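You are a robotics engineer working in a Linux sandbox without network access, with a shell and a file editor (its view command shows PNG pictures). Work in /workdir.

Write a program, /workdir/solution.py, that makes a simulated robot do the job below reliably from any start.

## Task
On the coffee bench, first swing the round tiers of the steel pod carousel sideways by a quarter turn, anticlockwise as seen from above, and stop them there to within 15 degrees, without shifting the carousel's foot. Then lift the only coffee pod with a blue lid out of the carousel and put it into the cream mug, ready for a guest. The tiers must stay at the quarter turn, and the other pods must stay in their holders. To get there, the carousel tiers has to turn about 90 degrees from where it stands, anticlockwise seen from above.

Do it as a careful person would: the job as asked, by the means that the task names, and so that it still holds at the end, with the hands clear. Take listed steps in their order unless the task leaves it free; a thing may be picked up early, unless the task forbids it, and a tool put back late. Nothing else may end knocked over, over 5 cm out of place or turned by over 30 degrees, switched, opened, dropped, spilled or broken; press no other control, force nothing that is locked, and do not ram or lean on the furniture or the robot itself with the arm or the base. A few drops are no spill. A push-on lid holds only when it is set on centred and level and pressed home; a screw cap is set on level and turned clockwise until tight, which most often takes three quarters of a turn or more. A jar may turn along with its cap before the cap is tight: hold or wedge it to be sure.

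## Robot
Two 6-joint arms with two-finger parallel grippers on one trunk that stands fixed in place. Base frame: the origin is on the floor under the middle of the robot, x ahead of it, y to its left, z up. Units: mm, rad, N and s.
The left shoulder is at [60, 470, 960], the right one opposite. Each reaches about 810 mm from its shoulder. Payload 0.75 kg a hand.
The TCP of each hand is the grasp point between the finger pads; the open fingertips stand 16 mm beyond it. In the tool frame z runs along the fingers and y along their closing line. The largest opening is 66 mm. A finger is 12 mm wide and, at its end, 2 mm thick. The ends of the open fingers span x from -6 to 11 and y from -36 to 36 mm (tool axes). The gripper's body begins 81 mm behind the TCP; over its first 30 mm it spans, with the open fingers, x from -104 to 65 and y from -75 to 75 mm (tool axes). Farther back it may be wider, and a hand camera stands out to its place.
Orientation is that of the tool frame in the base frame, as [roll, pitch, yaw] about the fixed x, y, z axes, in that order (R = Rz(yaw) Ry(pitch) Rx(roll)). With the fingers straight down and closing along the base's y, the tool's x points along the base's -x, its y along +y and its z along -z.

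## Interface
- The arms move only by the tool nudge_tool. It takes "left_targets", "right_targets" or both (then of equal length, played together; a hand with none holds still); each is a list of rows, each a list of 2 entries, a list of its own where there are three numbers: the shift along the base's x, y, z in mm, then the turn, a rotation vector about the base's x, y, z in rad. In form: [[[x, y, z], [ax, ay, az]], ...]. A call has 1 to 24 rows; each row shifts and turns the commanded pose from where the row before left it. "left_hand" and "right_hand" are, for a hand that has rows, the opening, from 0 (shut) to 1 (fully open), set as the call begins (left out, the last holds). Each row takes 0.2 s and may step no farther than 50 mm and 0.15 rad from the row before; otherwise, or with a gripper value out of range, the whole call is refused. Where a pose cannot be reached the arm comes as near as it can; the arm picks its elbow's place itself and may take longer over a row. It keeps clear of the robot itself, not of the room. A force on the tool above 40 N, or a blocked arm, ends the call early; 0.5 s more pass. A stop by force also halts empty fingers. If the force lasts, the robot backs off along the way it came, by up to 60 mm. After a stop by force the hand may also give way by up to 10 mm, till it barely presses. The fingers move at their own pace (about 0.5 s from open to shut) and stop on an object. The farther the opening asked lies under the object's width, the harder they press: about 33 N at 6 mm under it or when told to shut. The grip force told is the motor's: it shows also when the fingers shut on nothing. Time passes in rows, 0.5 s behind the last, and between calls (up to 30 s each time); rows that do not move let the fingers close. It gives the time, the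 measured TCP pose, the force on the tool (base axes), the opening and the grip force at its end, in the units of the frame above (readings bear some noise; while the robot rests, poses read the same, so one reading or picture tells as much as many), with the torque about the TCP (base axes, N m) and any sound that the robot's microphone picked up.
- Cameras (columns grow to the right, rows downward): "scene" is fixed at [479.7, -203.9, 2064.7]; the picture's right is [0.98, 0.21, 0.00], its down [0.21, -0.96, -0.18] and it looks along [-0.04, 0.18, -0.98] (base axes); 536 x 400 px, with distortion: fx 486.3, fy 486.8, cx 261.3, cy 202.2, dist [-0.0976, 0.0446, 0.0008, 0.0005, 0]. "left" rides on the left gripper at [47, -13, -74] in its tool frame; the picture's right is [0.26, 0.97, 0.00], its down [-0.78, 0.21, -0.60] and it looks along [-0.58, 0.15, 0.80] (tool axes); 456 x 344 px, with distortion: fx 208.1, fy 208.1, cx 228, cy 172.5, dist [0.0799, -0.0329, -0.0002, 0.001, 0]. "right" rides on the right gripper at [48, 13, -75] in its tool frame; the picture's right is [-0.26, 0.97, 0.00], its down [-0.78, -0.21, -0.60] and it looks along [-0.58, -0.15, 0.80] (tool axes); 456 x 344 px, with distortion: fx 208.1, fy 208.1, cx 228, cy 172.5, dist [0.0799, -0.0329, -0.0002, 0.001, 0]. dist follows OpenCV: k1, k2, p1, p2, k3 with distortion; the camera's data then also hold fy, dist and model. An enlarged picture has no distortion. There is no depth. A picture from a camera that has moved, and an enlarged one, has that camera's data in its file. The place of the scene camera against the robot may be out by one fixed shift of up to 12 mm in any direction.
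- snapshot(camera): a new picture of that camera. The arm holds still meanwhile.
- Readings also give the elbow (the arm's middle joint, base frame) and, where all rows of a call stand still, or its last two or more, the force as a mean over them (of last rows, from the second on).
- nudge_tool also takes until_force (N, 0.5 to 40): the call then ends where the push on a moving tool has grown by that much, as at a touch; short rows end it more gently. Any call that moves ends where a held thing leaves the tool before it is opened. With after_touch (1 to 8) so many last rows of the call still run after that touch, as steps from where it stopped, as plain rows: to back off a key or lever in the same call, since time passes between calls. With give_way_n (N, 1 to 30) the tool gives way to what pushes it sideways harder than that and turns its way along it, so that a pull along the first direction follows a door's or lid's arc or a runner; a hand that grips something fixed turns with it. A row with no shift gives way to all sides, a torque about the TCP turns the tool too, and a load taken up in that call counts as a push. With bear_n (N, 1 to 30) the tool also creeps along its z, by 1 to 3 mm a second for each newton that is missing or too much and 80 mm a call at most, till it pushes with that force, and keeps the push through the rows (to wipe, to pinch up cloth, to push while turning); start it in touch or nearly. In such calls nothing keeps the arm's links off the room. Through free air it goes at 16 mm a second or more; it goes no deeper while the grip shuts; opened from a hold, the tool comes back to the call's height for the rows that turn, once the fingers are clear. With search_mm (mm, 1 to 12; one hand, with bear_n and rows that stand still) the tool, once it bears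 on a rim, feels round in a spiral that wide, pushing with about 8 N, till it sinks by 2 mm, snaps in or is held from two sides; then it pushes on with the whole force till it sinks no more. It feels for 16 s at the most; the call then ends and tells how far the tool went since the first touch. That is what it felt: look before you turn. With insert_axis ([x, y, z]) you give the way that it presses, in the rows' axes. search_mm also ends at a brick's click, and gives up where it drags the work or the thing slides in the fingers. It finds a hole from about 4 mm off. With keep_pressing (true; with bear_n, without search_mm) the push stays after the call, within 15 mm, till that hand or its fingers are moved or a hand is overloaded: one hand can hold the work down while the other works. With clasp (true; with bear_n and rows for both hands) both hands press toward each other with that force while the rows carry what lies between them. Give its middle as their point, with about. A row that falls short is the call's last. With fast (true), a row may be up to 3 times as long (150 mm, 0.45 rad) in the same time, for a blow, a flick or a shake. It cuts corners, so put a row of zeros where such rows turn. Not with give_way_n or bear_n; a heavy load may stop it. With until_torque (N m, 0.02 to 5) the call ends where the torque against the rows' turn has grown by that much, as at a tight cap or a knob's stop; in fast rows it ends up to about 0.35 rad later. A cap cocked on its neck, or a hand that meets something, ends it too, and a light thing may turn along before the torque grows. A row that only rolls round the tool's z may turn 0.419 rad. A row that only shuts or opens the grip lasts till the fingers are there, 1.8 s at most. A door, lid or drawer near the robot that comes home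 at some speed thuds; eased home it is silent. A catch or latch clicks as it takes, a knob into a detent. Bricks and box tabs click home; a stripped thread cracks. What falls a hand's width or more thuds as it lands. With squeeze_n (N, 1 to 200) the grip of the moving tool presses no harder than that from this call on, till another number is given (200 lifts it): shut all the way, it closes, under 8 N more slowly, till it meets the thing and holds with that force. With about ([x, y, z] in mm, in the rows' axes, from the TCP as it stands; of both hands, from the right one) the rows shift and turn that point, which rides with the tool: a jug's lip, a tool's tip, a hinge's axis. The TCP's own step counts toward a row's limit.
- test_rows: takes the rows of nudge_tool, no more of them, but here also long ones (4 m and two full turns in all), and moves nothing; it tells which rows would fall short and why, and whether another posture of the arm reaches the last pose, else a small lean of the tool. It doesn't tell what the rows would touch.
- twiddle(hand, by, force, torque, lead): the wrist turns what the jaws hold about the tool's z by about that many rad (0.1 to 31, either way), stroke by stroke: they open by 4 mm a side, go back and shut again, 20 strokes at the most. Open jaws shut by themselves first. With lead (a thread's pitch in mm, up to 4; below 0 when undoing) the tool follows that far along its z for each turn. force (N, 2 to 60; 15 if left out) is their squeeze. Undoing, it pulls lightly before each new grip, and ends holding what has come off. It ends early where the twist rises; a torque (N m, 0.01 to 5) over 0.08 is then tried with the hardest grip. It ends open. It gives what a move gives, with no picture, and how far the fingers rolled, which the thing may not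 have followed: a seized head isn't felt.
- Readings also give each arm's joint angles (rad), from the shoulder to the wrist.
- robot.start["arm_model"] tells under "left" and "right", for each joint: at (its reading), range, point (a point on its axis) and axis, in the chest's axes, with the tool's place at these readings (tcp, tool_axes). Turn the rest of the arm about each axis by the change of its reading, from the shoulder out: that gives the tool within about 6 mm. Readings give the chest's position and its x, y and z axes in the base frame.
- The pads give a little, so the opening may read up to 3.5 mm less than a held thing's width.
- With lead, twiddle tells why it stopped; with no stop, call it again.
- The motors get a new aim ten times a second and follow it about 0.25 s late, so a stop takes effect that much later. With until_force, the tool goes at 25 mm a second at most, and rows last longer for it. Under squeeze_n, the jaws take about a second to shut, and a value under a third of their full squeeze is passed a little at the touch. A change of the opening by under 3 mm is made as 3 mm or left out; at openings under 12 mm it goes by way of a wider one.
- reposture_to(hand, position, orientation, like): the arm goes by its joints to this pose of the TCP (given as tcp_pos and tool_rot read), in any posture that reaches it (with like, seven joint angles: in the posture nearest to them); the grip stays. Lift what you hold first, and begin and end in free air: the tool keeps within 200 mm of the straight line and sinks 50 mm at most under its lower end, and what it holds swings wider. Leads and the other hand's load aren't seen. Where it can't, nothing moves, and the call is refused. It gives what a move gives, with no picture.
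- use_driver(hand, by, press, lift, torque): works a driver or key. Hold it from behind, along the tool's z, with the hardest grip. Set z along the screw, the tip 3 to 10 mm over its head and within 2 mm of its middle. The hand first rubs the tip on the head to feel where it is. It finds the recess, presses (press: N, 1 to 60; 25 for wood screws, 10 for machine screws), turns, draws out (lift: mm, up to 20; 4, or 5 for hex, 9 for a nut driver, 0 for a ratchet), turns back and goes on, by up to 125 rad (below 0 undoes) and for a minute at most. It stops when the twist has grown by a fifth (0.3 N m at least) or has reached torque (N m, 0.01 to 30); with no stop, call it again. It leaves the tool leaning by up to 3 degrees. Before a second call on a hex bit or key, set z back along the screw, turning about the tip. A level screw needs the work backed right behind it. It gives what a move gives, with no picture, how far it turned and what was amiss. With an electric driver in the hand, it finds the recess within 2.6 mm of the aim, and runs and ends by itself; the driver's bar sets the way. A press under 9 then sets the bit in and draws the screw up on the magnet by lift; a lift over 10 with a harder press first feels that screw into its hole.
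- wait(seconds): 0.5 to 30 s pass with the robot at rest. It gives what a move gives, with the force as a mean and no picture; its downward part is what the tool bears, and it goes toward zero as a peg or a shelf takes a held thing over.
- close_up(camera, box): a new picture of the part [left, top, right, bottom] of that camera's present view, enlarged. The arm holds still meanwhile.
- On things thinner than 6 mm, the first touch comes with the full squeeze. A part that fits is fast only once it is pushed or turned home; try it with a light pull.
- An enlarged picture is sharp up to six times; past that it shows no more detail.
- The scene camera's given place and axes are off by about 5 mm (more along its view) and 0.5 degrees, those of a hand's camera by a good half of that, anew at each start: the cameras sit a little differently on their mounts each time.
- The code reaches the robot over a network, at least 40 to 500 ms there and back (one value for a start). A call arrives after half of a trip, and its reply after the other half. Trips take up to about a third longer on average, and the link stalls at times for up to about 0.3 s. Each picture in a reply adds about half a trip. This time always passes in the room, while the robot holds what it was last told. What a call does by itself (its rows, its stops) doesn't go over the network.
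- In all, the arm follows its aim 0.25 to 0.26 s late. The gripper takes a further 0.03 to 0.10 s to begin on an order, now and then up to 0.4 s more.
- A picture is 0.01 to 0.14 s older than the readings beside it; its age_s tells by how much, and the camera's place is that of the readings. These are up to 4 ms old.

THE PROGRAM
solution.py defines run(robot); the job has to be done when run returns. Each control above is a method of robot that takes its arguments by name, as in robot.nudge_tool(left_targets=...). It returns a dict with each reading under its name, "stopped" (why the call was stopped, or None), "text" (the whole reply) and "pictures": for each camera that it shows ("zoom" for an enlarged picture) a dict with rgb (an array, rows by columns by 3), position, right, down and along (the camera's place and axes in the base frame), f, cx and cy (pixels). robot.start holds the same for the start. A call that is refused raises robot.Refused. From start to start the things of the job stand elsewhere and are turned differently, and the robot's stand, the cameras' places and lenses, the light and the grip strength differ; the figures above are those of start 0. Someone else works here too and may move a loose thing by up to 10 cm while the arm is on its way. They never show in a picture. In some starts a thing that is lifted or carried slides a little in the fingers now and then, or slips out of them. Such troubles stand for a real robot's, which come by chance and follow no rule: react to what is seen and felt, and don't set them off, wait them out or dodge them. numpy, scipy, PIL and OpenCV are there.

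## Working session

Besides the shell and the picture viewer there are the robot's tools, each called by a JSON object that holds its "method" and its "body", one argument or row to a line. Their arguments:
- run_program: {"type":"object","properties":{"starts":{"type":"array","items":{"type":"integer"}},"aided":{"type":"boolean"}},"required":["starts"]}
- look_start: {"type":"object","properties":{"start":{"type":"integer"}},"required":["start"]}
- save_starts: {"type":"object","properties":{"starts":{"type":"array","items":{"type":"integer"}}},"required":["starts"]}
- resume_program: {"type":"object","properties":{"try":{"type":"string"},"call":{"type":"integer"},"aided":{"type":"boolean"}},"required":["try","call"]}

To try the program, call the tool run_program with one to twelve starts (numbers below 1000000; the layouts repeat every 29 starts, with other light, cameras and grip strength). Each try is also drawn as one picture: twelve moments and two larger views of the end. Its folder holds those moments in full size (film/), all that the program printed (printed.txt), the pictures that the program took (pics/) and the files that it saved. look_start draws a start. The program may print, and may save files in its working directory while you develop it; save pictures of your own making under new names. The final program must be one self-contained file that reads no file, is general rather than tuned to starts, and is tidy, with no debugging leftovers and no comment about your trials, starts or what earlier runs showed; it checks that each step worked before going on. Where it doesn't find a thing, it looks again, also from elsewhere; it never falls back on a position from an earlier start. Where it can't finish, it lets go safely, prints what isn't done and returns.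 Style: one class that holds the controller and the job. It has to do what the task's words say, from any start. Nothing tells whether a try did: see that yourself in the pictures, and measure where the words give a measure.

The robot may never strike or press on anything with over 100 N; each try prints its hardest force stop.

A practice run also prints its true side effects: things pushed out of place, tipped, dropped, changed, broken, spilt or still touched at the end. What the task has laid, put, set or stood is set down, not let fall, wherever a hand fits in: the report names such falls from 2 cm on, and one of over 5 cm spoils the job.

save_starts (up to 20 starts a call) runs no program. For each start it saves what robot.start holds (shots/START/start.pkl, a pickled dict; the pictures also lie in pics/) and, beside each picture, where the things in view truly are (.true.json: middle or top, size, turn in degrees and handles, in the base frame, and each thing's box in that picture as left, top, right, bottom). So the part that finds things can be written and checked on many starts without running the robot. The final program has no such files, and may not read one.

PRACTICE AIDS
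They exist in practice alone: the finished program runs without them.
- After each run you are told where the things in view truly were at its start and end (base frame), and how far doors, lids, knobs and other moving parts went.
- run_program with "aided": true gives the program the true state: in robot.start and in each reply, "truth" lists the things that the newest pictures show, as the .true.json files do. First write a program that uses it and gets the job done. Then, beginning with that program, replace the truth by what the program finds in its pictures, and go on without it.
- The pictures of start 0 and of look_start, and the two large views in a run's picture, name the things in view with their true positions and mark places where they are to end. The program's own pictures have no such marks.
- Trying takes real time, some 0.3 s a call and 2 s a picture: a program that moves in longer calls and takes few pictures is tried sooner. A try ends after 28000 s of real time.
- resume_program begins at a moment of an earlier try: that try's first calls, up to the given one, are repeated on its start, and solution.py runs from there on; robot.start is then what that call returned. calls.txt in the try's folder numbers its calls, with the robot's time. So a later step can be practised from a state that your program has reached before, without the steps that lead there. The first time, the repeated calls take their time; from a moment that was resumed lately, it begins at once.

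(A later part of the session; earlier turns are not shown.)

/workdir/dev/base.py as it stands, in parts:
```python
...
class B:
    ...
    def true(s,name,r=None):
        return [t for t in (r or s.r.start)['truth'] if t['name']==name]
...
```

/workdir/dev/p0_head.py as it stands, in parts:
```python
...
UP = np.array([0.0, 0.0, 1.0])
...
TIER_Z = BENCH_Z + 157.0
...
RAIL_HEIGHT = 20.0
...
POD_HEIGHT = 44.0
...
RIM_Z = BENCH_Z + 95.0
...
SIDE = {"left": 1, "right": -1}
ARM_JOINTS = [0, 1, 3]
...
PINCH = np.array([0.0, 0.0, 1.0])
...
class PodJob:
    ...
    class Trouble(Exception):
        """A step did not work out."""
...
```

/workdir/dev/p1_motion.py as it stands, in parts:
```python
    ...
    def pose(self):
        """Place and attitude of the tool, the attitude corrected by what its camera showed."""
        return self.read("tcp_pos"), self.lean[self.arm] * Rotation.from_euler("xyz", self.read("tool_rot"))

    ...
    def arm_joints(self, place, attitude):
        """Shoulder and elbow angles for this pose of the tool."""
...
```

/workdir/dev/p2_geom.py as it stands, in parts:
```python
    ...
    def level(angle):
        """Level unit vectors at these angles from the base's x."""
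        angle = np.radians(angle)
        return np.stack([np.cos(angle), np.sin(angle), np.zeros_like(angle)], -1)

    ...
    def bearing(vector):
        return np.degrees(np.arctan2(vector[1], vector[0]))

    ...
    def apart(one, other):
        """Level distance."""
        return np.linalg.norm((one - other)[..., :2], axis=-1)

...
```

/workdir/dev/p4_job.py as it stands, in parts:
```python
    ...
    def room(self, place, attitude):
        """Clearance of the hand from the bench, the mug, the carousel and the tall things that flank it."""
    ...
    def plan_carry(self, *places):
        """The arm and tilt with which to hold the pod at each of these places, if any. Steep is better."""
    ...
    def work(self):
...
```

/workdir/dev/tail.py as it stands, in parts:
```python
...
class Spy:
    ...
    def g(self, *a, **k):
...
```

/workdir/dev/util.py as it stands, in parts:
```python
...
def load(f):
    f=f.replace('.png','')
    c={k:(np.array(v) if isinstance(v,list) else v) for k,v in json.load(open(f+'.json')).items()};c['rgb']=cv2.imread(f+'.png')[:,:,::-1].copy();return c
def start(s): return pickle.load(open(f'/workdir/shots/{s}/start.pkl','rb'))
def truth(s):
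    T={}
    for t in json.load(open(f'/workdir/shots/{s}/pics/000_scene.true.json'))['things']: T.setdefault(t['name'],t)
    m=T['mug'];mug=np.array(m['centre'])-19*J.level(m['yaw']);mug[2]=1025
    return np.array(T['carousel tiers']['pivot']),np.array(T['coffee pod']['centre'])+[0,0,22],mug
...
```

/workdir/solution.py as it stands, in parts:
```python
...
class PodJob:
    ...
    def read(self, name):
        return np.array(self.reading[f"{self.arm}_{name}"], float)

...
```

```bash
cd /workdir && cat dev/tail.py | head -80; wc -l runs/023_start312011/log.txt; cut -c1-210 runs/023_start312011/log.txt | tail -130
```

```text
import pickle, traceback
np.set_printoptions(precision=1, suppress=True, linewidth=250)
LOG = open('log.txt', 'w')
def fmt(x):
    if isinstance(x, dict): return 'cam' if 'rgb' in x else '{' + ' '.join(f'{k}:{fmt(v)}' for k, v in x.items()) + '}'
    if isinstance(x, Rotation):
        z = x.apply([0, 0, 1.]); y = x.apply([0, 1., 0])
        return 'h%.0f/t%.0f/r%.0f' % (np.degrees(np.arctan2(-y[0], y[1])), np.degrees(np.arccos(-z[2])), np.degrees(np.arcsin(y[2])))
    if isinstance(x, np.ndarray) and x.ndim == 1 and len(x) < 8: return '[' + ' '.join(('%.3f' if np.abs(x).max() <= 1.001 else '%.1f') % v for v in x) + ']'
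    if isinstance(x, np.ndarray) and x.ndim: return 'arr'
    if isinstance(x, (tuple, list)): return '(' + ' '.join(fmt(v) for v in x) + ')'
    if isinstance(x, (float, np.floating, np.ndarray)): return '%.2f' % x
    return str(x)
def note(*a): print(*[fmt(x) for x in a], file=LOG, flush=True)
class Spy:
    def __init__(s, r): s._r = r; s.start = r.start; s.Refused = r.Refused; s.n = 0; s.T = {}; s.see(r.start)
    def see(s, r):
        for t in r.get('truth', []):
            n = t['name']
            if n in ('carousel tiers', 'pod carousel', 'mug') or (n == 'coffee pod' and abs(t['centre'][2] - 977) > 2):
                v = (t['centre'], t.get('now', t.get('tilt')))
                if n == 'mug': v = (np.round(np.array(t['centre']) - 19 * PodJob.level(t['yaw'])).tolist(), t['tilt'])
                if s.T.get(n) != v: s.T[n] = v; note('      TRUE', n, str(v))
    def __getattr__(s, k):
        def f(**a):
            r = getattr(s._r, k)(**a); s.n += 1
            if k == 'nudge_tool':
                h = 'left' if 'left_targets' in a else 'right'; j = s.job
                extra = [l for l in r['text'].split('\n') if not l.startswith(('left_', 'right_', 'time', 'chest', 'left joints', 'right joints'))]
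                note(f'  #{s.n} t{r["time"]:.0f}', h[0], len(a[h + '_targets']), np.array(r[h + '_tcp_pos']), 'e', r[h + '_tcp_pos'] - j.aim[0] + 1e-3, j.aim[1], 's%.0f' % j.stretch(h, *j.pose()), 'F%.0f' % np.linalg.norm(r[h + '_wrist_force']), 'w%.1f/%.0f' % (r[h + '_grip_width'], r[h + '_gripper_force']), r['stopped'] or '', *extra)
            s.see(r)
            return r
        return f
STEPS = ('restand_pod', 'look_out', 'stroke', 'gauge_mug', 'pick', 'deliver', 'set_down', 'back_off', 'release', 'use')
def wrap(name):
    f = getattr(PodJob, name)
    def g(self, *a, **k):
        old = self.offset[self.arm]
        if name in STEPS: note('STEP', name, *a)
        r = f(self, *a, **k)
        if name == 'match': self.last = r
        if name in ('find_mug', 'find_carousel'): note(f'#{self.robot.n}', name, '->', r, getattr(self, 'last', [0, 0])[1]); return r
        if name in ('enlarge', 'look'):
            pickle.dump(dict(cam=r, args=a[1:], pose=self.pose(), T=dict(self.robot.T), arm=self.arm, width=self.read('grip_width'), by=[x.name for x in traceback.extract_stack()[-9:] if x.name != 'g']), open(f'{self.robot.n:03d}_{name}_{r["name"]}.pkl', 'wb'))
        elif name == 'sight_lid': note(f'#{self.robot.n}', name, '->', r, 'offset', self.offset[self.arm], 'lean', np.degrees(self.lean[self.arm].as_rotvec()))
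        elif name == 'sight_mug':
            T = self.robot.T; at, att = self.pose()
            true = np.array(T['mug'][0]) + [0, 0, 48] - T['coffee pod'][0] - [0, 0, 22] + at + att.apply(PINCH) - self.rim if T and self.holding else old
            note(f'#{self.robot.n}', name, '->', r, self.last[1], 'change', self.offset[self.arm] - old + 1e-3, 'lean', np.degrees(self.lean[self.arm].as_rotvec()), *(['err', self.offset[self.arm] - true] if T and self.holding else []))
        elif name not in STEPS and name not in ('match', 'sight_axes'): note(f'#{self.robot.n}', name, '->', r)
        return r
    setattr(PodJob, name, g)
for n in list(vars(PodJob)):
    if n.startswith(('find_', 'sight_', 'fit_', 'calibrate', 'plan_deliv', 'handy', 'enlarge', 'look', 'measure', 'match', 'check')) or n in STEPS: wrap(n)
PodJob.note = staticmethod(note)
def run(robot):
    spy = Spy(robot); spy.job = job = PodJob(spy)
    try: job.work()
    except Exception:
        note(traceback.format_exc()); raise
206 runs/023_start312011/log.txt
  #53 t76 r 10 [579.7 -35.3 1113.5] e [-2.5 -0.4 5.1] h47/t70/r-19 s543 F25 w0.0/18 
  #54 t78 r 4 [580.1 -34.7 1136.5] e [-2.1 0.2 3.1] h47/t70/r-19 s538 F10 w0.0/18 
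  #55 t80 r 7 [386.3 -28.4 1178.7] e [0.0 0.8 6.7] h40/t60/r0 s549 F20 w0.0/19 
#56 find_label -> [580.2 40.2 1131.0]
#57 find_label -> [580.8 41.1 1131.0]
#57 find_carousel -> ([625.7 10.7 1087.0] [580.8 41.1 1131.0] arr) 0.48
#57 handy_sector -> (135 172)
#59 find_mug -> [513.8 -143.0 1025.0] 0.59
#60 find_label -> [580.2 40.2 1131.0]
#61 find_label -> [580.8 41.1 1131.0]
#61 find_pod -> [580.8 41.1 1131.0]
#61 plan_delivery -> (left 78 False)
STEP use left
  #62 t85 r 12 [260.3 -473.2 1189.2] e [0.3 -3.0 9.1] h0/t20/r0 s502 F8 w0.0/18 
  #63 t86 l 1 [300.2 470.1 1158.4] e [0.001 0.001 0.001] h0/t0/r0 s466 F1 w65.9/0 
  #64 t89 l 15 [385.7 30.3 1159.3] e [-0.0 -0.4 -12.7] h-20/t60/r0 s466 F19 w65.9/0 
STEP pick [580.8 41.1 1131.0] 78
  #65 t91 l 6 [484.9 40.9 1186.8] e [-0.2 -5.2 -2.6] h-3/t64/r0 s513 F29 w65.9/0 
#67 calibrate_mount -> cam
#68 fit_label -> ([573.4 45.3 1126.1] [0.028 0.013 1.000] 0.24)
#68 sight_lid -> True offset [-5.8 5.0 -2.3] lean [0.7 -1.6 0.0]
#69 find_label -> [580.2 40.2 1131.0]
#69 check_unmoved -> None
  #70 t93 l 3 [539.9 48.6 1183.8] e [0.767 0.607 0.868] h-3/t78/r-0 s578 F6 w65.9/0 
#71 fit_label -> ([575.8 48.9 1128.9] [-0.004 0.001 1.000] 0.23)
#71 sight_lid -> True offset [-5.2 7.8 -2.2] lean [0.8 -1.4 -0.0]
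#72 find_label -> [580.1 40.2 1131.0]
#72 check_unmoved -> None
  #73 t96 l 6 [552.6 50.9 1141.2] e [-0.0 0.8 -3.8] h-3/t78/r0 s571 F9 w65.9/0 
  #74 t98 l 7 [574.6 50.5 1130.1] e [0.0 1.5 1.1] h-3/t78/r-0 s554 F26 w65.9/0 
  #75 t100 l 1 [575.6 48.9 1130.1] e [1.0 -0.1 1.1] h-3/t78/r-0 s562 F16 w46.9/9 
  #77 t102 l 5 [576.0 48.5 1167.4] e [1.4 -0.5 0.4] h-3/t78/r0 s563 F30 w46.9/9 
  #78 t104 l 5 [525.4 49.7 1165.3] e [0.7 -1.9 -1.7] h-3/t78/r0 s578 F21 w46.7/8 
  #79 t105 l 4 [491.7 -11.5 1166.6] e [-2.2 3.4 1.6] h-12/t78/r-0 s552 F26 w46.9/9 
STEP set_down [495.7 10.7 974.0] 60
  #80 t107 l 5 [477.0 16.8 1081.1] e [-2.7 -3.4 -1.2] h-9/t60/r0 s564 F24 w46.7/9 
#81 sight_load -> [-9.9 1.6 -0.0]
  #82 t112 l 8 [498.9 24.5 1000.7] e [-0.6 7.4 3.4] h-9/t60/r-0 s540 F7 w46.7/9 
  #83 t114 l 3 [499.8 16.7 996.0] e [0.3 -0.4 -1.3] h-9/t60/r-0 s519 F21 w46.7/9 
  #84 t116 l 9 [500.8 16.4 974.8] e [1.3 -0.7 13.5] h-9/t60/r-0 s523 F14 w46.7/9 
STEP release
  #85 t118 l 1 [500.8 16.5 975.0] e [1.3 -0.6 13.7] h-9/t60/r-0 s514 F9 w56.6/0 
  #86 t121 l 11 [492.1 15.9 1063.0] e [2.5 -2.7 -19.3] h-9/t60/r-0 s515 F9 w56.6/0 
  #87 t122 l 5 [490.0 17.1 1082.7] e [0.4 -1.5 0.4] h-9/t60/r-0 s545 F11 w56.6/0 
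  #88 t124 l 5 [385.9 30.6 1178.9] e [0.2 -0.1 6.9] h-20/t60/r-0 s549 F23 w56.6/0 
#90 find_mug -> [513.8 -143.0 1025.0] 0.61
#91 find_label -> [503.8 9.3 1131.0]
#91 find_label -> [481.8 13.1 974.0]
#92 find_label -> [483.0 14.0 974.0]
#92 find_pod -> [483.0 14.0 974.0]
#92 plan_delivery -> (right 62 True)
STEP use right
  #93 t128 l 12 [260.4 471.6 1191.3] e [0.4 1.8 11.2] h0/t20/r0 s522 F9 w56.6/0 
  #94 t130 r 1 [258.0 -474.4 1193.0] e [-0.199 0.001 0.001] h-1/t21/r0 s434 F4 w65.9/0 
  #95 t134 r 16 [387.8 -27.1 1155.1] e [2.1 2.2 -16.9] h40/t60/r-0 s434 F18 w65.9/0 
  #96 t135 r 5 [385.8 -27.4 1175.2] e [0.1 1.9 3.2] h40/t60/r0 s496 F7 w65.9/0 
STEP gauge_mug 62
  #97 t138 r 10 [417.1 -201.2 1091.2] e [-1.3 -2.3 5.3] h36/t55/r0 s501 F14 w65.9/0 
#98 sight_mug -> True 0.58 change [-0.5 1.4 0.2] lean [3.4 1.6 0.0]
  #99 t145 r 5 [486.1 -149.1 1058.8] e [-0.5 -1.6 -7.2] h36/t62/r0 s375 F14 w65.9/0 
  #100 t146 r 3 [485.7 -145.9 1065.6] e [-0.9 1.6 -0.4] h36/t62/r-0 s410 F9 w65.9/0 
#101 sight_mug -> True 0.49 change [-0.4 -2.1 0.7] lean [3.4 1.6 0.0]
  #102 t149 r 4 [451.7 -175.4 1116.5] e [1.9 0.7 4.7] h36/t62/r0 s413 F15 w65.9/0 
  #103 t150 r 6 [385.4 -28.8 1167.6] e [-0.3 0.5 -4.4] h40/t60/r-0 s401 F18 w65.9/0 
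STEP pick [483.0 14.0 974.0] 62
  #104 t153 r 8 [379.2 8.5 1028.5] e [-1.8 -4.1 -0.3] h6/t62/r0 s497 F21 w65.9/0 
#105 fit_label -> ([479.2 22.7 975.1] [0.005 -0.008 1.000] 0.24)
#105 sight_lid -> True offset [-3.5 8.3 1.5] lean [3.0 1.3 0.0]
#106 find_label -> [481.8 13.1 974.0]
#106 check_unmoved -> None
  #107 t154 r 4 [443.6 18.3 1011.3] e [-0.2 -0.3 -2.7] h6/t62/r-0 s511 F22 w65.9/0 
#108 fit_label -> ([526.7 101.1 975.0] [0.007 0.003 1.000] 0.25)
#108 fit_label -> ([349.6 33.8 1018.6] [0.142 -0.725 0.673] 3.80)
#108 fit_label -> ([526.3 101.0 975.1] [0.004 0.001 1.000] 0.24)
#108 sight_lid -> False offset [-3.5 8.3 1.5] lean [3.0 1.3 0.0]
  #109 t156 r 2 [433.3 19.9 1027.2] e [1.5 2.6 -2.8] h6/t62/r0 s538 F18 w65.9/0 
#110 fit_label -> ([543.8 114.0 971.3] [-0.012 0.005 1.000] 0.45)
#110 fit_label -> ([543.7 113.9 971.3] [-0.011 0.005 1.000] 0.45)
#110 fit_label -> ([489.5 67.2 1052.4] [0.207 -0.069 0.976] 12.87)
#110 fit_label -> ([543.8 113.9 971.3] [-0.012 0.005 1.000] 0.46)
#110 sight_lid -> False offset [-3.5 8.3 1.5] lean [3.0 1.3 0.0]
  #111 t157 r 2 [414.3 16.9 1015.0] e [0.4 1.5 1.0] h6/t62/r-0 s539 F23 w65.9/0 
#112 fit_label -> ([555.2 118.8 971.3] [-0.013 0.002 1.000] 0.44)
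#112 fit_label -> ([361.9 26.0 1022.4] [-0.051 0.988 0.144] 4.62)
#112 fit_label -> ([554.7 118.5 971.4] [-0.014 -0.001 1.000] 0.43)
#112 sight_lid -> False offset [-3.5 8.3 1.5] lean [3.0 1.3 0.0]
STEP back_off
  #113 t158 r 1 [413.9 16.3 1014.9] e [-0.028 0.883 0.924] h6/t62/r-0 s526 F22 w65.9/0 
  #114 t160 r 6 [414.3 18.2 1054.8] e [0.4 1.9 -0.1] h6/t61/r1 s525 F9 w65.9/0 
  #115 t161 r 5 [387.4 -28.2 1177.3] e [1.7 1.1 5.3] h40/t60/r-0 s540 F7 w65.9/0 
#117 find_mug -> [513.8 -143.0 1025.0] 0.59
#118 find_label -> [549.2 82.6 1131.0]
#118 find_label -> [534.8 98.7 974.0]
#119 find_label -> [535.7 99.4 974.0]
#119 find_pod -> [535.7 99.4 974.0]
#119 plan_delivery -> (left 74 True)
STEP use left
  #120 t166 r 12 [260.5 -472.5 1189.2] e [0.5 -2.3 9.1] h-0/t20/r0 s504 F9 w65.9/0 
  #121 t167 l 1 [257.6 473.5 1195.2] e [-0.299 0.201 0.301] h1/t21/r-1 s442 F5 w65.5/0 
  #122 t170 l 16 [384.4 31.9 1159.1] e [-1.3 1.2 -12.9] h-20/t60/r-0 s443 F18 w65.5/0 
STEP gauge_mug 74
  #123 t173 l 8 [445.2 -47.6 1081.8] e [1.8 -2.1 -6.5] h-54/t55/r0 s517 F22 w65.5/0 
  #124 t174 l 3 [445.8 -46.9 1084.7] e [2.4 -1.4 -3.6] h-54/t55/r0 s537 F8 w65.5/0 
#125 sight_mug -> True 0.52 change [-1.4 -2.1 7.5] lean [1.8 -0.4 -0.0]
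  #126 t181 l 5 [490.8 -114.0 1071.7] e [-1.0 2.3 -3.8] h-54/t74/r-0 s539 F25 w65.5/0 
#127 sight_mug -> True 0.39 change [2.8 3.6 0.9] lean [1.8 -0.4 -0.0]
  #128 t183 l 4 [469.4 -79.4 1124.1] e [1.2 -3.2 2.6] h-54/t74/r-0 s557 F26 w65.5/0 
  #129 t185 l 6 [383.9 27.6 1178.8] e [-1.8 -3.1 6.8] h-20/t60/r-0 s535 F9 w65.5/0 
STEP pick [535.7 99.4 974.0] 74
  #130 t188 l 10 [442.0 74.0 1043.4] e [-2.3 4.2 4.8] h24/t64/r0 s519 F22 w65.5/0 
  #131 t189 l 3 [445.1 70.6 1037.7] e [0.777 0.849 -0.915] h24/t64/r0 s543 F22 w65.5/0 
#132 fit_label -> ([527.6 108.1 967.4] [0.031 -0.017 0.999] 0.26)
#132 sight_lid -> True offset [-6.1 7.5 -4.6] lean [0.8 -2.2 0.0]
#133 find_label -> [534.8 98.8 974.0]
#133 check_unmoved -> None
  #134 t191 l 3 [495.2 94.2 1019.8] e [-1.6 1.9 0.2] h24/t74/r-0 s547 F7 w65.5/0 
#135 fit_label -> ([528.9 108.9 968.5] [0.004 0.001 1.000] 0.23)
#135 sight_lid -> True offset [-6.7 9.5 -5.4] lean [0.9 -2.4 0.0]
#136 find_label -> [534.9 98.8 974.0]
#136 check_unmoved -> None
  #137 t193 l 5 [507.8 100.0 985.2] e [-0.285 0.391 0.327] h24/t74/r0 s538 F7 w65.5/0 
  #138 t195 l 7 [528.2 108.5 967.1] e [0.0 -0.1 -1.8] h24/t74/r0 s532 F23 w65.5/0 
  #139 t197 l 1 [529.8 107.6 968.2] e [1.6 -1.0 -0.7] h24/t74/r0 s534 F7 w46.4/10 
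  #141 t201 l 14 [531.9 106.1 1070.4] e [3.7 -2.5 -8.5] h24/t74/r0 s534 F9 w46.4/10 
  #142 t203 l 4 [527.9 107.5 1079.8] e [-0.3 -1.1 0.9] h24/t74/r0 s560 F19 w46.4/9 
  #143 t204 l 5 [482.8 87.5 1079.9] e [0.3 -0.7 1.0] h24/t74/r-0 s560 F29 w46.4/9 
STEP back_off
  #144 t206 l 5 [482.7 87.5 1120.1] e [-0.099 0.001 0.201] h24/t74/r-0 s553 F8 w46.4/9 
STEP back_off
  #145 t208 l 5 [480.9 89.7 1165.3] e [-0.2 0.7 6.0] h24/t74/r-0 s568 F31 w46.4/9 
```

View /workdir/runs/023_start312011/film.png

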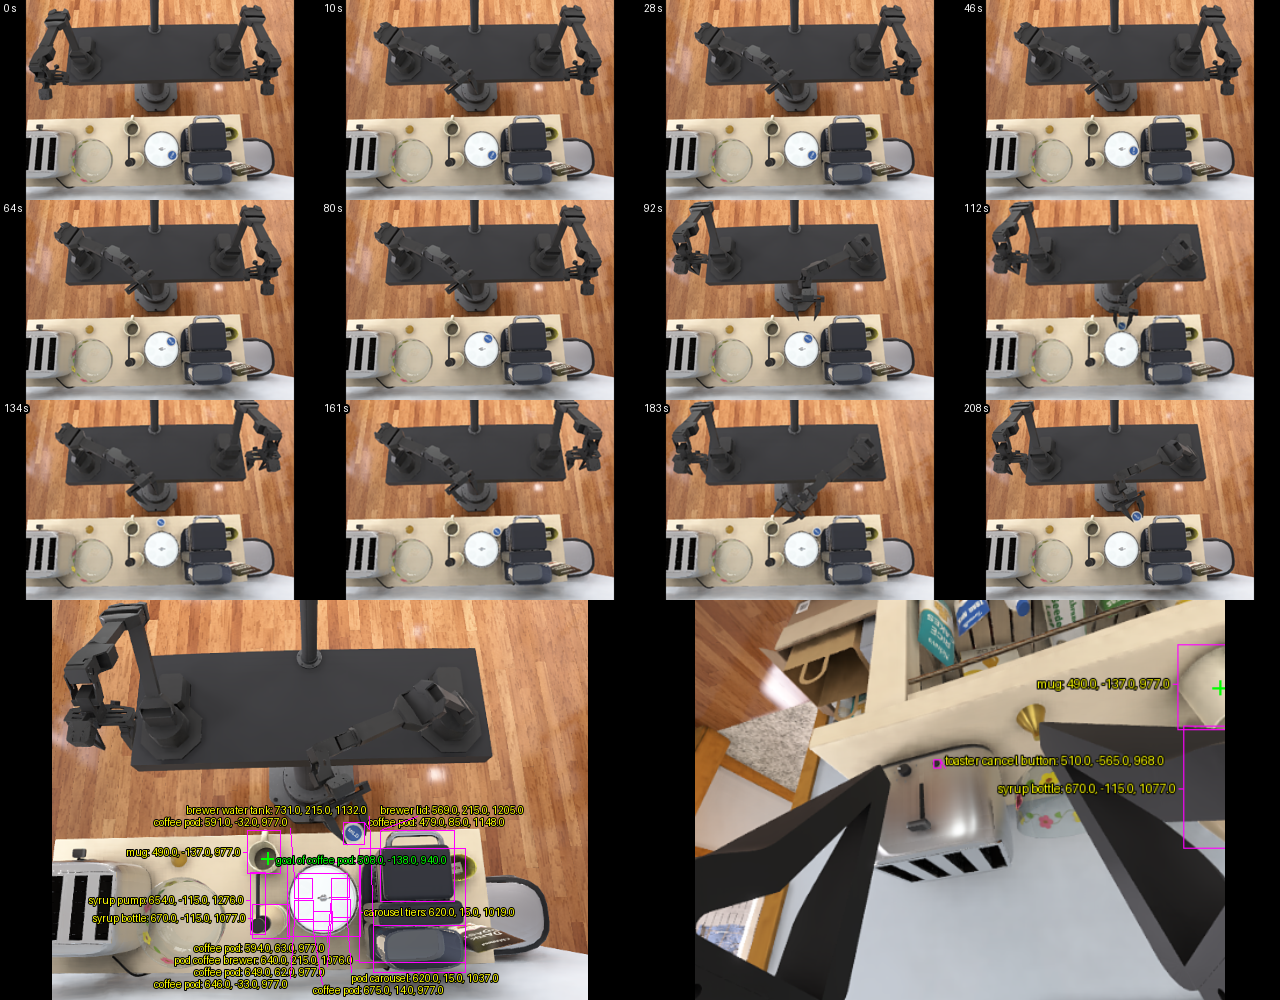

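```bash
cd /workdir && ls shots | head -40 | tr '\n' ' '; nproc; cat dev/util.py | head -40; cat dev/ed.py; python3 - <<'E'
import json,glob,pickle,numpy as np
for s in sorted(map(int,[p.split('/')[1] for p in glob.glob('shots/*')]))[:20]:
    f=glob.glob(f'shots/{s}/pics/*scene*.true.json')
    d=json.load(open(f[0]))
    L=d if isinstance(d,list) else d.get('things',d)
    c=[t for t in L if t['name']=='carousel tiers'][0]; m=[t for t in L if t['name']=='mug'][0]
    y=np.radians(m['yaw']); r=np.array(m['centre'])[:2]-19*np.array([np.cos(y),np.sin(y)])
    print(s,c['centre'][:2],np.round(r-np.array(c['centre'])[:2]),m['yaw'])
E
```

```text
0 1 10 11 12 13 14 15 16 17 18 19 2 3 4 5 6 7 8 9 2
import json,pickle,glob,numpy as np,cv2
np.set_printoptions(precision=2,suppress=True,linewidth=200)
def build():
    return ''.join(open(f).read() for f in sorted(glob.glob('/workdir/dev/p[0-9]_*.py')))
G={};exec(build(),G);globals().update({k:v for k,v in G.items() if not k.startswith('__')})
J=PodJob.__new__(PodJob)
def load(f):
    f=f.replace('.png','')
    c={k:(np.array(v) if isinstance(v,list) else v) for k,v in json.load(open(f+'.json')).items()};c['rgb']=cv2.imread(f+'.png')[:,:,::-1].copy();return c
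def start(s): return pickle.load(open(f'/workdir/shots/{s}/start.pkl','rb'))
def truth(s):
    T={}
    for t in json.load(open(f'/workdir/shots/{s}/pics/000_scene.true.json'))['things']: T.setdefault(t['name'],t)
    m=T['mug'];mug=np.array(m['centre'])-19*J.level(m['yaw']);mug[2]=1025
    return np.array(T['carousel tiers']['pivot']),np.array(T['coffee pod']['centre'])+[0,0,22],mug
def draw(c,P,im=None,col=(0,0,255),sc=1):
    if im is None: im=cv2.resize(c['rgb'][:,:,::-1],None,fx=sc,fy=sc,interpolation=cv2.INTER_CUBIC)
    for u in J.project(c,P): cv2.circle(im,(int(round((u[0]+.5)*sc-.5)),int(round((u[1]+.5)*sc-.5))),1,col,-1)
    return im
def tile(ims,n,out='/workdir/pics/t.png'):
    H=max(i.shape[0] for i in ims);W=max(i.shape[1] for i in ims)
    o=np.zeros(((len(ims)+n-1)//n*H,n*W,3),np.uint8)
    for k,i in enumerate(ims):o[k//n*H:k//n*H+i.shape[0],k%n*W:k%n*W+i.shape[1]]=i
    cv2.imwrite(out,o)
def pk(run,by,kind='enlarge'):
    out=[]
    for f in sorted(glob.glob(f'/workdir/runs/{run}/[0-9]*_{kind}_*.pkl')):
        d=pickle.load(open(f,'rb'));d['f']=f[14:]
        if by in d['by']: out.append(d)
    return out
def bgr(c): return c['rgb'][:,:,::-1].copy()
def text(im,t): cv2.putText(im,t,(3,14),0,0.45,(0,255,255),1);return im
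import re
def sub(f,a,b):
    f='/workdir/dev/'+f
    s=open(f).read(); assert s.count(a)==1,(f,a,s.count(a)); open(f,'w').write(s.replace(a,b))
def subdef(f,name,new):
    f='/workdir/dev/'+f
    s=open(f).read()
    m=re.search(r'    def %s\(.*?(?=\n    (def |@|# ---)|\n\ndef |\Z)'%name,s,re.S); assert m,name
    open(f,'w').write(s[:m.start()]+new.lstrip('\n')+s[m.end():])
0 [620.0, 15.0] [-111. -153.] 178.0
1 [570.0, 115.0] [-116. -132.] -171.0
2 [570.0, 65.0] [ -88. -160.] -163.0
3 [620.0, 115.0] [-109. -170.] -12.0
4 [520.0, 115.0] [-122. -216.] -106.0
5 [520.0, 115.0] [-129. -211.] -100.0
6 [570.0, 65.0] [-125. -156.] -129.0
7 [620.0, 65.0] [-111. -162.] -162.0
8 [520.0, 115.0] [-144. -241.] 68.0
9 [570.0, 65.0] [-110. -185.] 178.0
10 [520.0, 115.0] [ -98. -189.] 93.0
11 [570.0, 115.0] [-137. -174.] -13.0
12 [570.0, 65.0] [-121. -151.] -80.0
13 [520.0, 15.0] [-121. -144.] -150.0
14 [570.0, 65.0] [-115. -144.] -86.0
15 [520.0, 115.0] [-153. -207.] 7.0
16 [570.0, 65.0] [-130. -141.] -19.0
17 [570.0, 115.0] [-150. -224.] 7.0
18 [520.0, 65.0] [ -88. -166.] -171.0
19 [620.0, 65.0] [-125. -201.] 115.0
```

```bash
cd /workdir && cat > dev/fuzz.py <<'E'
"""Kinematic stand-in: checks the planner's reach and clearance with things moved about."""
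import sys,io,contextlib,traceback,collections
sys.path.insert(0,'/workdir/dev')
from util import *
LAY=[truth(s) for s in range(20)]
S0=start(0)
class Rob:
    Refused=RuntimeError
    def __init__(s): s.start={k:v for k,v in S0.items() if k!='pictures'}
class Mock(PodJob):
    def __init__(s,seed,mode):
        super().__init__(Rob()); s.g=g=np.random.default_rng(seed); s.mode=mode
        hub=np.array([g.choice([520,570,620]),g.choice([15,65,115]),TIER_Z],float)
        mug=np.array([hub[0]+g.uniform(-155,-85),min(g.uniform(-140,-55),hub[1]-130),RIM_Z])
        if g.random()<.5:
            h,_,m=LAY[g.integers(20)]; hub[:2]=h[:2]; mug=m.copy()
        s.sh=np.r_[g.normal(0,5,2),0]
        s.H=hub+s.sh; s.M=mug+s.sh; s.P=s.H+55*s.level(57)+POD_HEIGHT*UP; s.turned=0
        s.O={a:-s.sh+g.normal(0,3,3) for a in SIDE}; s.L={a:Rotation.from_rotvec(np.radians(np.r_[g.normal(0,2,2),0])) for a in SIDE}
        s.reading=dict(s.reading); s.moved=None; s.minroom=(99,''); s.minpod=(99,''); s.events=[]
        s.when=g.integers(0,4)
    def where(s): return '>'.join(x.name for x in traceback.extract_stack() if x.name in ('pick','carry_to_front','set_down','deliver','lower_into_mug','gauge_mug','stand_back','back_off','stroke','survey','use','restand_pod','inspect'))
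    def free(s,p,r):
        x,y,_=p-s.H
        return np.hypot(x,y)>84+r and x>-175+r*.5 and not (x>-135-r and y>112-r) and np.hypot(x-50,y+130)>42+r and np.hypot(x-50,y+355)>125+r and np.hypot(x+120,y+405)>25+r
    def shove(s,what):
        for _ in range(500):
            d=s.g.uniform(30,100)*s.level(s.g.uniform(0,360))
            if what=='mug':
                if s.free(s.M+d,41) and (s.P[2]>1000 or s.apart(s.M+d,s.P)>70): s.M=s.M+d; break
            elif s.P[2]>TIER_Z:
                if 32<s.apart(s.P+d,s.H)<59: s.P=s.P+d; break
            elif s.free(s.P+d,25) and s.apart(s.P+d,s.M)>68: s.P=s.P+d; break
        s.moved=f'{what} -> {np.round((s.M if what=="mug" else s.P)-s.H)}'
    def follow(s,poses):
        a=s.arm
        for p,t in poses: j=s.arm_joints(p,t)
        w=s.where()
        for p,t in poses:
            q=p-s.offset[a]
            if 'stroke' not in w:
                r=s.room(q,t)
                if r<s.minroom[0]: s.minroom=(round(r),w)
            if s.holding:
                s.P=q+t.apply(PINCH); x,y,z=s.P-s.H
                r=min(max(np.hypot(x,y)-84-22,z-POD_HEIGHT-RAIL_HEIGHT,62-np.hypot(x,y)+10), max(s.apart(s.P,s.M)-40-22,s.P[2]-POD_HEIGHT-RIM_Z,22-s.apart(s.P,s.M)),max(-135-x-22,112-y-22))
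                if r<s.minpod[0]: s.minpod=(round(r),w)
        s.aim=poses[-1]; J6=np.array(s.reading[a+'_joint angles']);J6[ARM_JOINTS]=j
        s.reading.update({a+'_tcp_pos':p,a+'_tool_rot':(s.lean[a].inv()*t).as_euler('xyz'),a+'_joint angles':J6})
        return True
    def set_opening(s,w,**k): s.reading[s.arm+'_grip_width']=w
    def grip(s):
        s.holding=bool(np.linalg.norm(s.pose()[0]-s.offset[s.arm]-s.P)<6); s.set_opening(46*s.holding); s.events.append('grip'+s.arm[0])
        if not s.holding: raise s.Trouble('missed')
    def release(s):
        s.holding=False; s.set_opening(57); s.P=s.P.copy()
        z=981 if s.apart(s.P,s.M)<15 else TIER_Z+44 if s.apart(s.P,s.H)<60 else 974
        if z!=981 and (s.P[2]-z>5 or z==974 and (s.apart(s.P,s.M)<66 or not s.free(s.P,24))): s.events.append('BADDROP')
        s.P[2]=z
    def see(s):
        at=s.pose()[0]; s.lean[s.arm]=s.L[s.arm]; s.offset[s.arm]=s.O[s.arm]+s.g.normal(0,1.5,3); return True
    def sight_lid(s,lid,span=50): return np.linalg.norm(lid-s.P)<span and s.see()
    def sight_mug(s,*a): return np.linalg.norm(s.rim-s.M)<a[0] and s.see()
    def sight_load(s): return -s.g.uniform(0,10)*s.level(s.bearing(s.aim[1].apply(UP)))
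    def look(s,*a): return None
    def seek(s,f,what): return f(None)
    def find_mug(s,c):
        if s.mode=='mug' and not s.moved and s.hub is not None and (s.holding or s.when==0): s.shove('mug')
        return s.M.copy()
    def find_pod(s,c): return s.P.copy()
    def find_carousel(s,c): return s.H.copy(),s.P.copy(),s.turned
    def print_turn(s,a,b): return b-a,1
    def check_unmoved(s,lid):
        w=s.where()
        if not s.moved and (s.mode=='bench' and s.P[2]<1000 or s.mode=='tier' and ('pick' in w or s.g.random()<.15)): s.shove('pod')
        if s.apart(lid,s.P)>8: raise s.Trouble('moved')
    def stroke(s,lid,first,sweep,h):
        super().stroke(lid,first,sweep,h); t=sweep*s.g.uniform(.9,1.02); s.turned+=t
        s.P=s.H+Rotation.from_euler('z',t,degrees=True).apply(s.P-s.H)
    def plan_delivery(s,lid):
        r=super().plan_delivery(lid)
        if s.mode=='bench' and lid[2]>TIER_Z and s.H[0]>590: return *s.plan_carry(lid),False
        return r
def one(a):
    seed,mode=a; m=Mock(seed,mode); out=io.StringIO()
    if mode=='bench' and m.H[0]<590: return None
    with contextlib.redirect_stdout(out):
        try: m.work()
        except Exception: print(traceback.format_exc())
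    ok=m.apart(m.P,m.M)<15 and abs(m.turned-90)<12 and not m.holding and 'BADDROP' not in m.events
    msg=[l for l in out.getvalue().strip().split('\n') if l and l!='Backing off: moved']
    return ok,seed,np.round(m.H-m.sh)[:2],np.round(m.M-m.H)[:2],m.moved,m.minroom,m.minpod,m.events,msg
if __name__=='__main__':
    from multiprocessing import Pool
    mode,a,b=sys.argv[1],int(sys.argv[2]),int(sys.argv[3])
    R=[r for r in Pool(2).map(one,[(k,mode) for k in range(a,b)]) if r]
    n=0
    for r in R:
        if not r[0] or r[5][0]<0 or r[6][0]<0 or r[8]:
            n+=1
            if n<=int(sys.argv[4] if len(sys.argv)>4 else 25): print(*r)
    print(mode,sum(r[0] for r in R),'of',len(R),'flagged',n)
E
time OMP_NUM_THREADS=1 OPENBLAS_NUM_THREADS=1 python3 dev/fuzz.py none 0 60 | cut -c1-330
```

```text
none 60 of 60 flagged 0
real	0m19.268s
user	0m36.486s
sys	0m0.178s
```

```bash
cd /workdir && export OMP_NUM_THREADS=1 OPENBLAS_NUM_THREADS=1; python3 dev/fuzz.py none 60 400 12| cut -c1-330; python3 dev/fuzz.py bench 0 300 14| cut -c1-330; python3 dev/fuzz.py tier 0 200 14| cut -c1-330; python3 dev/fuzz.py mug 0 200 14| cut -c1-330
```

```text
False 66 [620. 115.] [-107. -249.] None (26, 'pick') (16, 'carry_to_front') ['gripl', 'gripr'] ['Backing off: the right arm cannot reach [ 496.   81. 1169.]', 'Not done: the blue pod into the mug (the right arm cannot reach [ 496.   81. 1169.])', 'The hand is not clear (the right arm cannot reach [ 496.   81. 1169.])']
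False 82 [620. 115.] [ -95. -236.] None (19, 'pick') (16, 'carry_to_front') ['gripl', 'gripr'] ['Backing off: the right arm cannot reach [ 493.   82. 1162.]', 'Not done: the blue pod into the mug (the right arm cannot reach [ 484.   72. 1151.])', 'The hand is not clear (the right arm cannot reach [ 481.   69. 1161.])']
False 153 [620. 115.] [-117. -246.] None (25, 'pick') (16, 'carry_to_front') ['gripl', 'gripr'] ['Backing off: the right arm cannot reach [ 496.   81. 1165.]', 'Not done: the blue pod into the mug (the right arm cannot reach [ 487.   73. 1154.])', 'The hand is not clear (the right arm cannot reach [ 484.   70. 1164.])']
False 208 [620. 115.] [-107. -237.] None (23, 'pick') (16, 'carry_to_front') ['gripl', 'gripr'] ['Backing off: the right arm cannot reach [ 493.   87. 1166.]', 'Not done: the blue pod into the mug (the right arm cannot reach [ 484.   79. 1155.])', 'The hand is not clear (the right arm cannot reach [ 481.   76. 1165.])']
False 216 [620. 115.] [-104. -225.] None (17, 'pick') (16, 'carry_to_front') ['gripl', 'gripr'] ['Backing off: the right arm cannot reach [ 497.   86. 1169.]', 'Not done: the blue pod into the mug (the right arm cannot reach [ 488.   78. 1158.])', 'The hand is not clear (the right arm cannot reach [ 485.   76. 1168.])']
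False 299 [620. 115.] [-128. -253.] None (24, 'pick') (16, 'carry_to_front') ['gripl', 'gripr'] ['Backing off: the right arm cannot reach [ 494.   86. 1167.]', 'Not done: the blue pod into the mug (the right arm cannot reach [ 494.   86. 1167.])', 'The hand is not clear (the right arm cannot reach [ 481.   75. 1166.])']
none 334 of 340 flagged 6
False 3 [620.  15.] [-138. -130.] pod -> [-108.  -40. -113.] (15, 'pick') (16, 'carry_to_front') ['gripl'] ['Backing off: neither hand can get at the pod', 'Backing off: neither hand can get at the pod', 'Backing off: neither hand can get at the pod', 'Backing off: neither hand can get at the pod', 'Backing off: neither hand can
False 16 [620.  15.] [-111. -153.] pod -> [-102.  -79. -113.] (13, 'pick') (16, 'carry_to_front') ['gripl'] ['Backing off: neither hand can get at the pod', 'Backing off: neither hand can get at the pod', 'Backing off: neither hand can get at the pod', 'Backing off: neither hand can get at the pod', 'Backing off: neither hand ca
False 50 [620. 115.] [ -97. -208.] pod -> [ -60.  -95. -113.] (26, 'pick') (16, 'carry_to_front') ['gripl'] ['Backing off: neither hand can get at the pod', 'Backing off: neither hand can get at the pod', 'Backing off: neither hand can get at the pod', 'Backing off: neither hand can get at the pod', 'Backing off: neither hand ca
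False 66 [620. 115.] [-107. -249.] pod -> [-100.  -71. -113.] (23, 'pick') (16, 'carry_to_front') ['gripl', 'gripr'] ['Backing off: the right arm cannot reach [ 497.   82. 1168.]', 'Not done: the blue pod into the mug (the right arm cannot reach [ 491.   70. 1157.])', 'The hand is not clear (the right arm cannot reach [ 483.   5
False 71 [620.  15.] [-118. -130.] pod -> [ -92.   84. -113.] (15, 'pick') (6, 'pick') ['gripl', 'gripl'] ['Backing off: the left arm cannot reach [ 491.   18. 1130.]', 'Not done: the blue pod into the mug (the left arm cannot reach [ 488.   27. 1143.])', 'The hand is not clear (the left arm cannot reach [ 481.   33. 1160.])']
True 77 [620.  65.] [-125. -201.] pod -> [-160.  -33. -113.] (18, 'pick') (14, 'deliver>lower_into_mug') ['gripl', 'gripr', 'gripr'] ['Backing off: the right arm cannot reach [ 494.   37. 1169.]']
False 80 [620. 115.] [-154. -252.] pod -> [-135.  -23. -113.] (8, 'pick') (16, 'carry_to_front') ['gripl', 'gripr'] ['Backing off: the right arm cannot reach [ 494.   77. 1163.]', 'Not done: the blue pod into the mug (the right arm cannot reach [ 494.   77. 1163.])', 'The hand is not clear (the right arm cannot reach [ 494.   77
False 82 [620. 115.] [ -95. -236.] pod -> [-129. -110. -113.] (16, 'pick') (16, 'carry_to_front') ['gripl', 'gripr'] ['Backing off: the right arm cannot reach [ 468.   50. 1129.]', 'Not done: the blue pod into the mug (the right arm cannot reach [ 464.   44. 1143.])', 'The hand is not clear (the right arm cannot reach [ 448.   2
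False 124 [620. 115.] [-100. -173.] pod -> [ -85.  -93. -113.] (25, 'pick') (16, 'carry_to_front') ['gripl'] ['Backing off: neither hand can get at the pod', 'Backing off: neither hand can get at the pod', 'Backing off: neither hand can get at the pod', 'Backing off: neither hand can get at the pod', 'Backing off: neither hand c
False 151 [620.  65.] [-130. -145.] pod -> [-125.  -74. -113.] (22, 'pick') (16, 'carry_to_front') ['gripl'] ['Backing off: neither hand can get at the pod', 'Backing off: neither hand can get at the pod', 'Backing off: neither hand can get at the pod', 'Backing off: neither hand can get at the pod', 'Backing off: neither hand c
True 177 [620.  65.] [-133. -155.] pod -> [ -98.   86. -113.] (18, 'pick') (4, 'pick') ['gripl', 'gripl', 'gripl'] ['Backing off: the left arm cannot reach [ 495.   36. 1168.]']
True 191 [620.  15.] [-111. -153.] pod -> [-117.  -53. -113.] (17, 'pick') (13, 'deliver>lower_into_mug') ['gripl', 'gripl', 'gripr'] ['Backing off: the left arm cannot reach [ 486.  -18. 1155.]']
False 257 [620. 115.] [ -96. -208.] pod -> [ -66. -118. -113.] (24, 'set_down') (16, 'carry_to_front') ['gripl'] ['Backing off: neither hand can get at the pod', 'Backing off: neither hand can get at the pod', 'Backing off: neither hand can get at the pod', 'Backing off: neither hand can get at the pod', 'Backing off: neither ha
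False 265 [620.  15.] [-149. -130.] pod -> [-104.   60. -113.] (13, 'pick') (14, 'pick') ['gripl', 'gripl'] ['Backing off: the left arm cannot reach [ 490.   -3. 1151.]', 'Not done: the blue pod into the mug (the left arm cannot reach [ 489.   -0. 1156.])', 'The hand is not clear (the left arm cannot reach [ 482.   17. 1163.])']
bench 69 of 82 flagged 16
False 0 [620. 115.] [-109. -170.] pod -> [ -9. -45.  44.] (15, 'back_off') (99, '') [] ['Backing off: neither hand can get at the pod', 'Backing off: neither hand can get at the pod', 'Backing off: neither hand can get at the pod', 'Backing off: neither hand can get at the pod', 'Backing off: neither hand can get at the pod', 'B
False 1 [570.  65.] [ -88. -193.] pod -> [11. 53. 44.] (28, 'gauge_mug>inspect') (99, '') [] ['Backing off: neither hand can get at the pod', 'Backing off: neither hand can get at the pod', 'Backing off: neither hand can get at the pod', 'Backing off: neither hand can get at the pod', 'Backing off: neither hand can get at the po
False 4 [570.  65.] [-110. -185.] pod -> [ 29. -32.  44.] (30, 'gauge_mug') (99, '') [] ['Backing off: neither hand can get at the pod', 'Backing off: neither hand can get at the pod', 'Backing off: neither hand can get at the pod', 'Backing off: neither hand can get at the pod', 'Backing off: neither hand can get at the pod', '
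False 5 [620.  65.] [-125. -201.] pod -> [ 21. -33.  44.] (39, 'stand_back') (99, '') [] ['Backing off: neither hand can get at the pod', 'Backing off: neither hand can get at the pod', 'Backing off: neither hand can get at the pod', 'Backing off: neither hand can get at the pod', 'Backing off: neither hand can get at the pod', 
False 6 [520. 115.] [-144. -241.] pod -> [ -3. -49.  44.] (37, 'stand_back') (99, '') [] ['Backing off: neither hand can get at the pod', 'Backing off: neither hand can get at the pod', 'Backing off: neither hand can get at the pod', 'Backing off: neither hand can get at the pod', 'Backing off: neither hand can get at the pod', 
False 7 [570. 115.] [-116. -132.] pod -> [12. 35. 44.] (37, 'stand_back') (99, '') [] ['Backing off: neither hand can get at the pod', 'Backing off: neither hand can get at the pod', 'Backing off: neither hand can get at the pod', 'Backing off: neither hand can get at the pod', 'Backing off: neither hand can get at the pod', 'Ba
False 8 [620.  15.] [ -86. -130.] pod -> [36. 27. 44.] (38, 'pick>inspect') (99, '') [] ['Backing off: neither hand can get at the pod', 'Backing off: neither hand can get at the pod', 'Backing off: neither hand can get at the pod', 'Backing off: neither hand can get at the pod', 'Backing off: neither hand can get at the pod', '
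False 10 [570.  65.] [-130. -141.] pod -> [ -7. -35.  44.] (36, 'stand_back') (99, '') [] ['Backing off: neither hand can get at the pod', 'Backing off: neither hand can get at the pod', 'Backing off: neither hand can get at the pod', 'Backing off: neither hand can get at the pod', 'Backing off: neither hand can get at the pod',
False 11 [570.  65.] [-110. -185.] pod -> [-1. 41. 44.] (30, 'gauge_mug>inspect') (99, '') [] ['Backing off: neither hand can get at the pod', 'Backing off: neither hand can get at the pod', 'Backing off: neither hand can get at the pod', 'Backing off: neither hand can get at the pod', 'Backing off: neither hand can get at the p
False 12 [570. 115.] [-137. -174.] pod -> [37. 40. 44.] (37, 'stand_back') (99, '') [] ['Backing off: neither hand can get at the pod', 'Backing off: neither hand can get at the pod', 'Backing off: neither hand can get at the pod', 'Backing off: neither hand can get at the pod', 'Backing off: neither hand can get at the pod', 'B
False 15 [520. 115.] [-144. -241.] pod -> [-4. 40. 44.] (37, 'stand_back') (99, '') [] ['Backing off: neither hand can get at the pod', 'Backing off: neither hand can get at the pod', 'Backing off: neither hand can get at the pod', 'Backing off: neither hand can get at the pod', 'Backing off: neither hand can get at the pod', 'B
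False 19 [520. 115.] [-144. -241.] pod -> [33. 10. 44.] (15, 'back_off') (99, '') [] ['Not done: the quarter turn of the tiers and the blue pod into the mug (the tiers do not follow the finger, 90 degrees are left)']
False 21 [520. 115.] [-129. -211.] pod -> [ 5. 38. 44.] (37, 'stand_back') (99, '') [] ['Backing off: neither hand can get at the pod', 'Backing off: neither hand can get at the pod', 'Backing off: neither hand can get at the pod', 'Backing off: neither hand can get at the pod', 'Backing off: neither hand can get at the pod', 'B
False 25 [620. 115.] [-109. -170.] pod -> [38. 40. 44.] (38, 'stand_back') (99, '') [] ['Backing off: neither hand can get at the pod', 'Backing off: neither hand can get at the pod', 'Backing off: neither hand can get at the pod', 'Backing off: neither hand can get at the pod', 'Backing off: neither hand can get at the pod', 'B
tier 96 of 200 flagged 104
True 4 [570.  65.] [ -66. -205.] mug -> [ -66. -205.  -62.] (24, 'pick') (16, 'carry_to_front') ['gripl', 'gripr', 'gripr', 'gripr', 'gripr'] ['Backing off: the right arm cannot reach [ 444.   35. 1172.]', 'Backing off: the right arm cannot reach [ 445.   37. 1170.]', 'Backing off: the right arm cannot reach [ 443.   38. 1168.]'
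True 5 [620.  65.] [-154. -259.] mug -> [-154. -259.  -62.] (-18, 'pick>inspect') (16, 'carry_to_front') ['gripl', 'gripr'] []
False 6 [520. 115.] [-106. -276.] mug -> [-106. -276.  -62.] (22, 'pick') (16, 'carry_to_front') ['gripl', 'gripr', 'gripr', 'gripr', 'gripr', 'gripr', 'gripr'] ['Backing off: the right arm cannot reach [ 396.   84. 1168.]', 'Backing off: the right arm cannot reach [ 397.   81. 1169.]', 'Backing off: the right arm cannot reach [
False 19 [520. 115.] [-108. -291.] mug -> [-108. -291.  -62.] (0, 'pick>inspect') (16, 'carry_to_front') ['gripl', 'gripr', 'gripr', 'gripr', 'gripr', 'gripr', 'gripr'] ['Backing off: the right arm cannot reach [ 394.   84. 1169.]', 'Backing off: the right arm cannot reach [ 393.   83. 1169.]', 'Backing off: the right arm cannot
False 33 [520. 115.] [-114. -255.] mug -> [-114. -255.  -62.] (20, 'pick') (16, 'carry_to_front') ['gripl', 'gripr', 'gripr', 'gripr', 'gripr', 'gripr', 'gripr'] ['Backing off: the right arm cannot reach [ 391.   80. 1169.]', 'Backing off: the right arm cannot reach [ 393.   77. 1169.]', 'Backing off: the right arm cannot reach 
False 66 [620. 115.] [-107. -249.] None (26, 'pick') (16, 'carry_to_front') ['gripl', 'gripr'] ['Backing off: the right arm cannot reach [ 496.   81. 1169.]', 'Not done: the blue pod into the mug (the right arm cannot reach [ 496.   81. 1169.])', 'The hand is not clear (the right arm cannot reach [ 496.   81. 1169.])']
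False 82 [620. 115.] [-127. -261.] mug -> [-127. -261.  -62.] (22, 'pick') (16, 'carry_to_front') ['gripl', 'gripr'] ['Backing off: the right arm cannot reach [ 493.   81. 1162.]', 'Not done: the blue pod into the mug (the right arm cannot reach [ 484.   72. 1151.])', 'The hand is not clear (the right arm cannot reach [ 481.   6
False 108 [570. 115.] [-103. -289.] mug -> [-103. -289.  -62.] (25, 'pick') (16, 'carry_to_front') ['gripl', 'gripr'] ['Backing off: the right arm cannot reach [ 433.   68. 1139.]', 'Not done: the blue pod into the mug (the right arm cannot reach [ 441.   86. 1166.])', 'The hand is not clear (the right arm cannot reach [ 441.   
False 153 [620. 115.] [-117. -246.] None (25, 'pick') (16, 'carry_to_front') ['gripl', 'gripr'] ['Backing off: the right arm cannot reach [ 496.   81. 1165.]', 'Not done: the blue pod into the mug (the right arm cannot reach [ 487.   73. 1154.])', 'The hand is not clear (the right arm cannot reach [ 484.   70. 1164.])']
False 170 [620. 115.] [ -33. -140.] mug -> [ -33. -140.  -62.] (22, 'pick') (16, 'carry_to_front') ['gripl', 'gripr'] ['Backing off: the right arm cannot reach [ 489.   80. 1170.]', 'Not done: the blue pod into the mug (the right arm cannot reach [ 478.   72. 1159.])', 'The hand is not clear (the right arm cannot reach [ 475.   
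False 178 [570. 115.] [-145. -318.] mug -> [-145. -318.  -62.] (24, 'set_down') (16, 'carry_to_front') ['gripl', 'gripr', 'gripr', 'gripr', 'gripr', 'gripr', 'gripr'] ['Backing off: the right arm cannot reach [ 439.   74. 1168.]', 'Backing off: the right arm cannot reach [ 440.   76. 1166.]', 'Backing off: the right arm cannot r
mug 191 of 200 flagged 11
```

```bash
cd /workdir && grep -l "Backing off" runs/*/printed.txt | while read f; do d=$(dirname $f); if ! grep -q "x_fault\|FAULT\|inject" $d/solution.py; then echo "$d: $(head -3 $f | tr '\n' '|' | cut -c1-200)"; fi; done; python3 - <<'E'
import glob,re,numpy as np
n=0
for f in sorted(glob.glob('/workdir/runs/*/log.txt')):
    L=open(f).read().split('\n'); seq=[];step=''
    for l in L:
        if l.startswith('STEP'): step+=l.split()[1][:2]+' '
        m=re.search(r'find_carousel -> \(\[(.*?)\] \[(.*?)\]',l)
        if m:
            h=np.array(m[1].split(),float);p=np.array(m[2].split(),float);d=p-h
            seq.append((step,round(np.hypot(*d[:2])),round(np.degrees(np.arctan2(d[1],d[0])))));step=''
    n+=bool(seq)
    if any(abs(s[1]-55)>3 for s in seq): print(f[14:-8],seq[:6])
print(n, 'relays', sum('STEP set_down' in open(f).read() for f in glob.glob('/workdir/runs/*/log.txt')))
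E
```

```text
runs/018_start100: Backing off: the hand camera does not make out the mug|Backing off: the hand camera does not make out the mug|Backing off: the hand camera does not make out the mug|
runs/023_start312011: Backing off: the hand camera does not make out the pod|Backing off: the left arm cannot reach [ 492.  -13. 1162.]|Not done: the blue pod into the mug (the left arm cannot reach [ 489.   20. 1148.])|
008_start1 [('', 57, 57), ('', 51, 104), ('', 54, 156)]
015_start30 [('', 54, 57), ('us ', 54, 57), ('us st ', 32, 84), ('us st ', 32, 85), ('us st ', 30, 114), ('us st ', 31, 147)]
016_start31 [('', 55, 57), ('us ', 55, 57), ('us st ', 54, 97), ('us st ', 55, 103), ('us st ', 55, 150), ('us st ', 52, 176)]
016_start34 [('', 55, 57), ('us ', 55, 57), ('us st ', 55, 106), ('us st ', 55, 144), ('re us pi se re ', 51, 176), ('us ', 51, 176)]
016_start58 [('', 55, 57), ('us ', 54, 57), ('us st ', 54, 57), ('us st ', 55, 59), ('us st ', 55, 103), ('us st ', 55, 141)]
016_start6776 [('', 55, 58), ('us ', 55, 57), ('us st ', 54, 58), ('us st ', 55, 107), ('us st ', 55, 134), ('us st ', 49, 174)]
017_start58 [('', 55, 57), ('us ', 54, 57), ('us st ', 31, 9), ('us st ', 31, 12), ('us st ', 31, 56), ('us st ', 30, 99)]
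020_start58 [('', 55, 57), ('us ', 54, 57), ('us st ', 54, 57), ('us st ', 55, 75), ('us st ', 54, 121), ('us st ', 55, 134)]
98 relays 17
```

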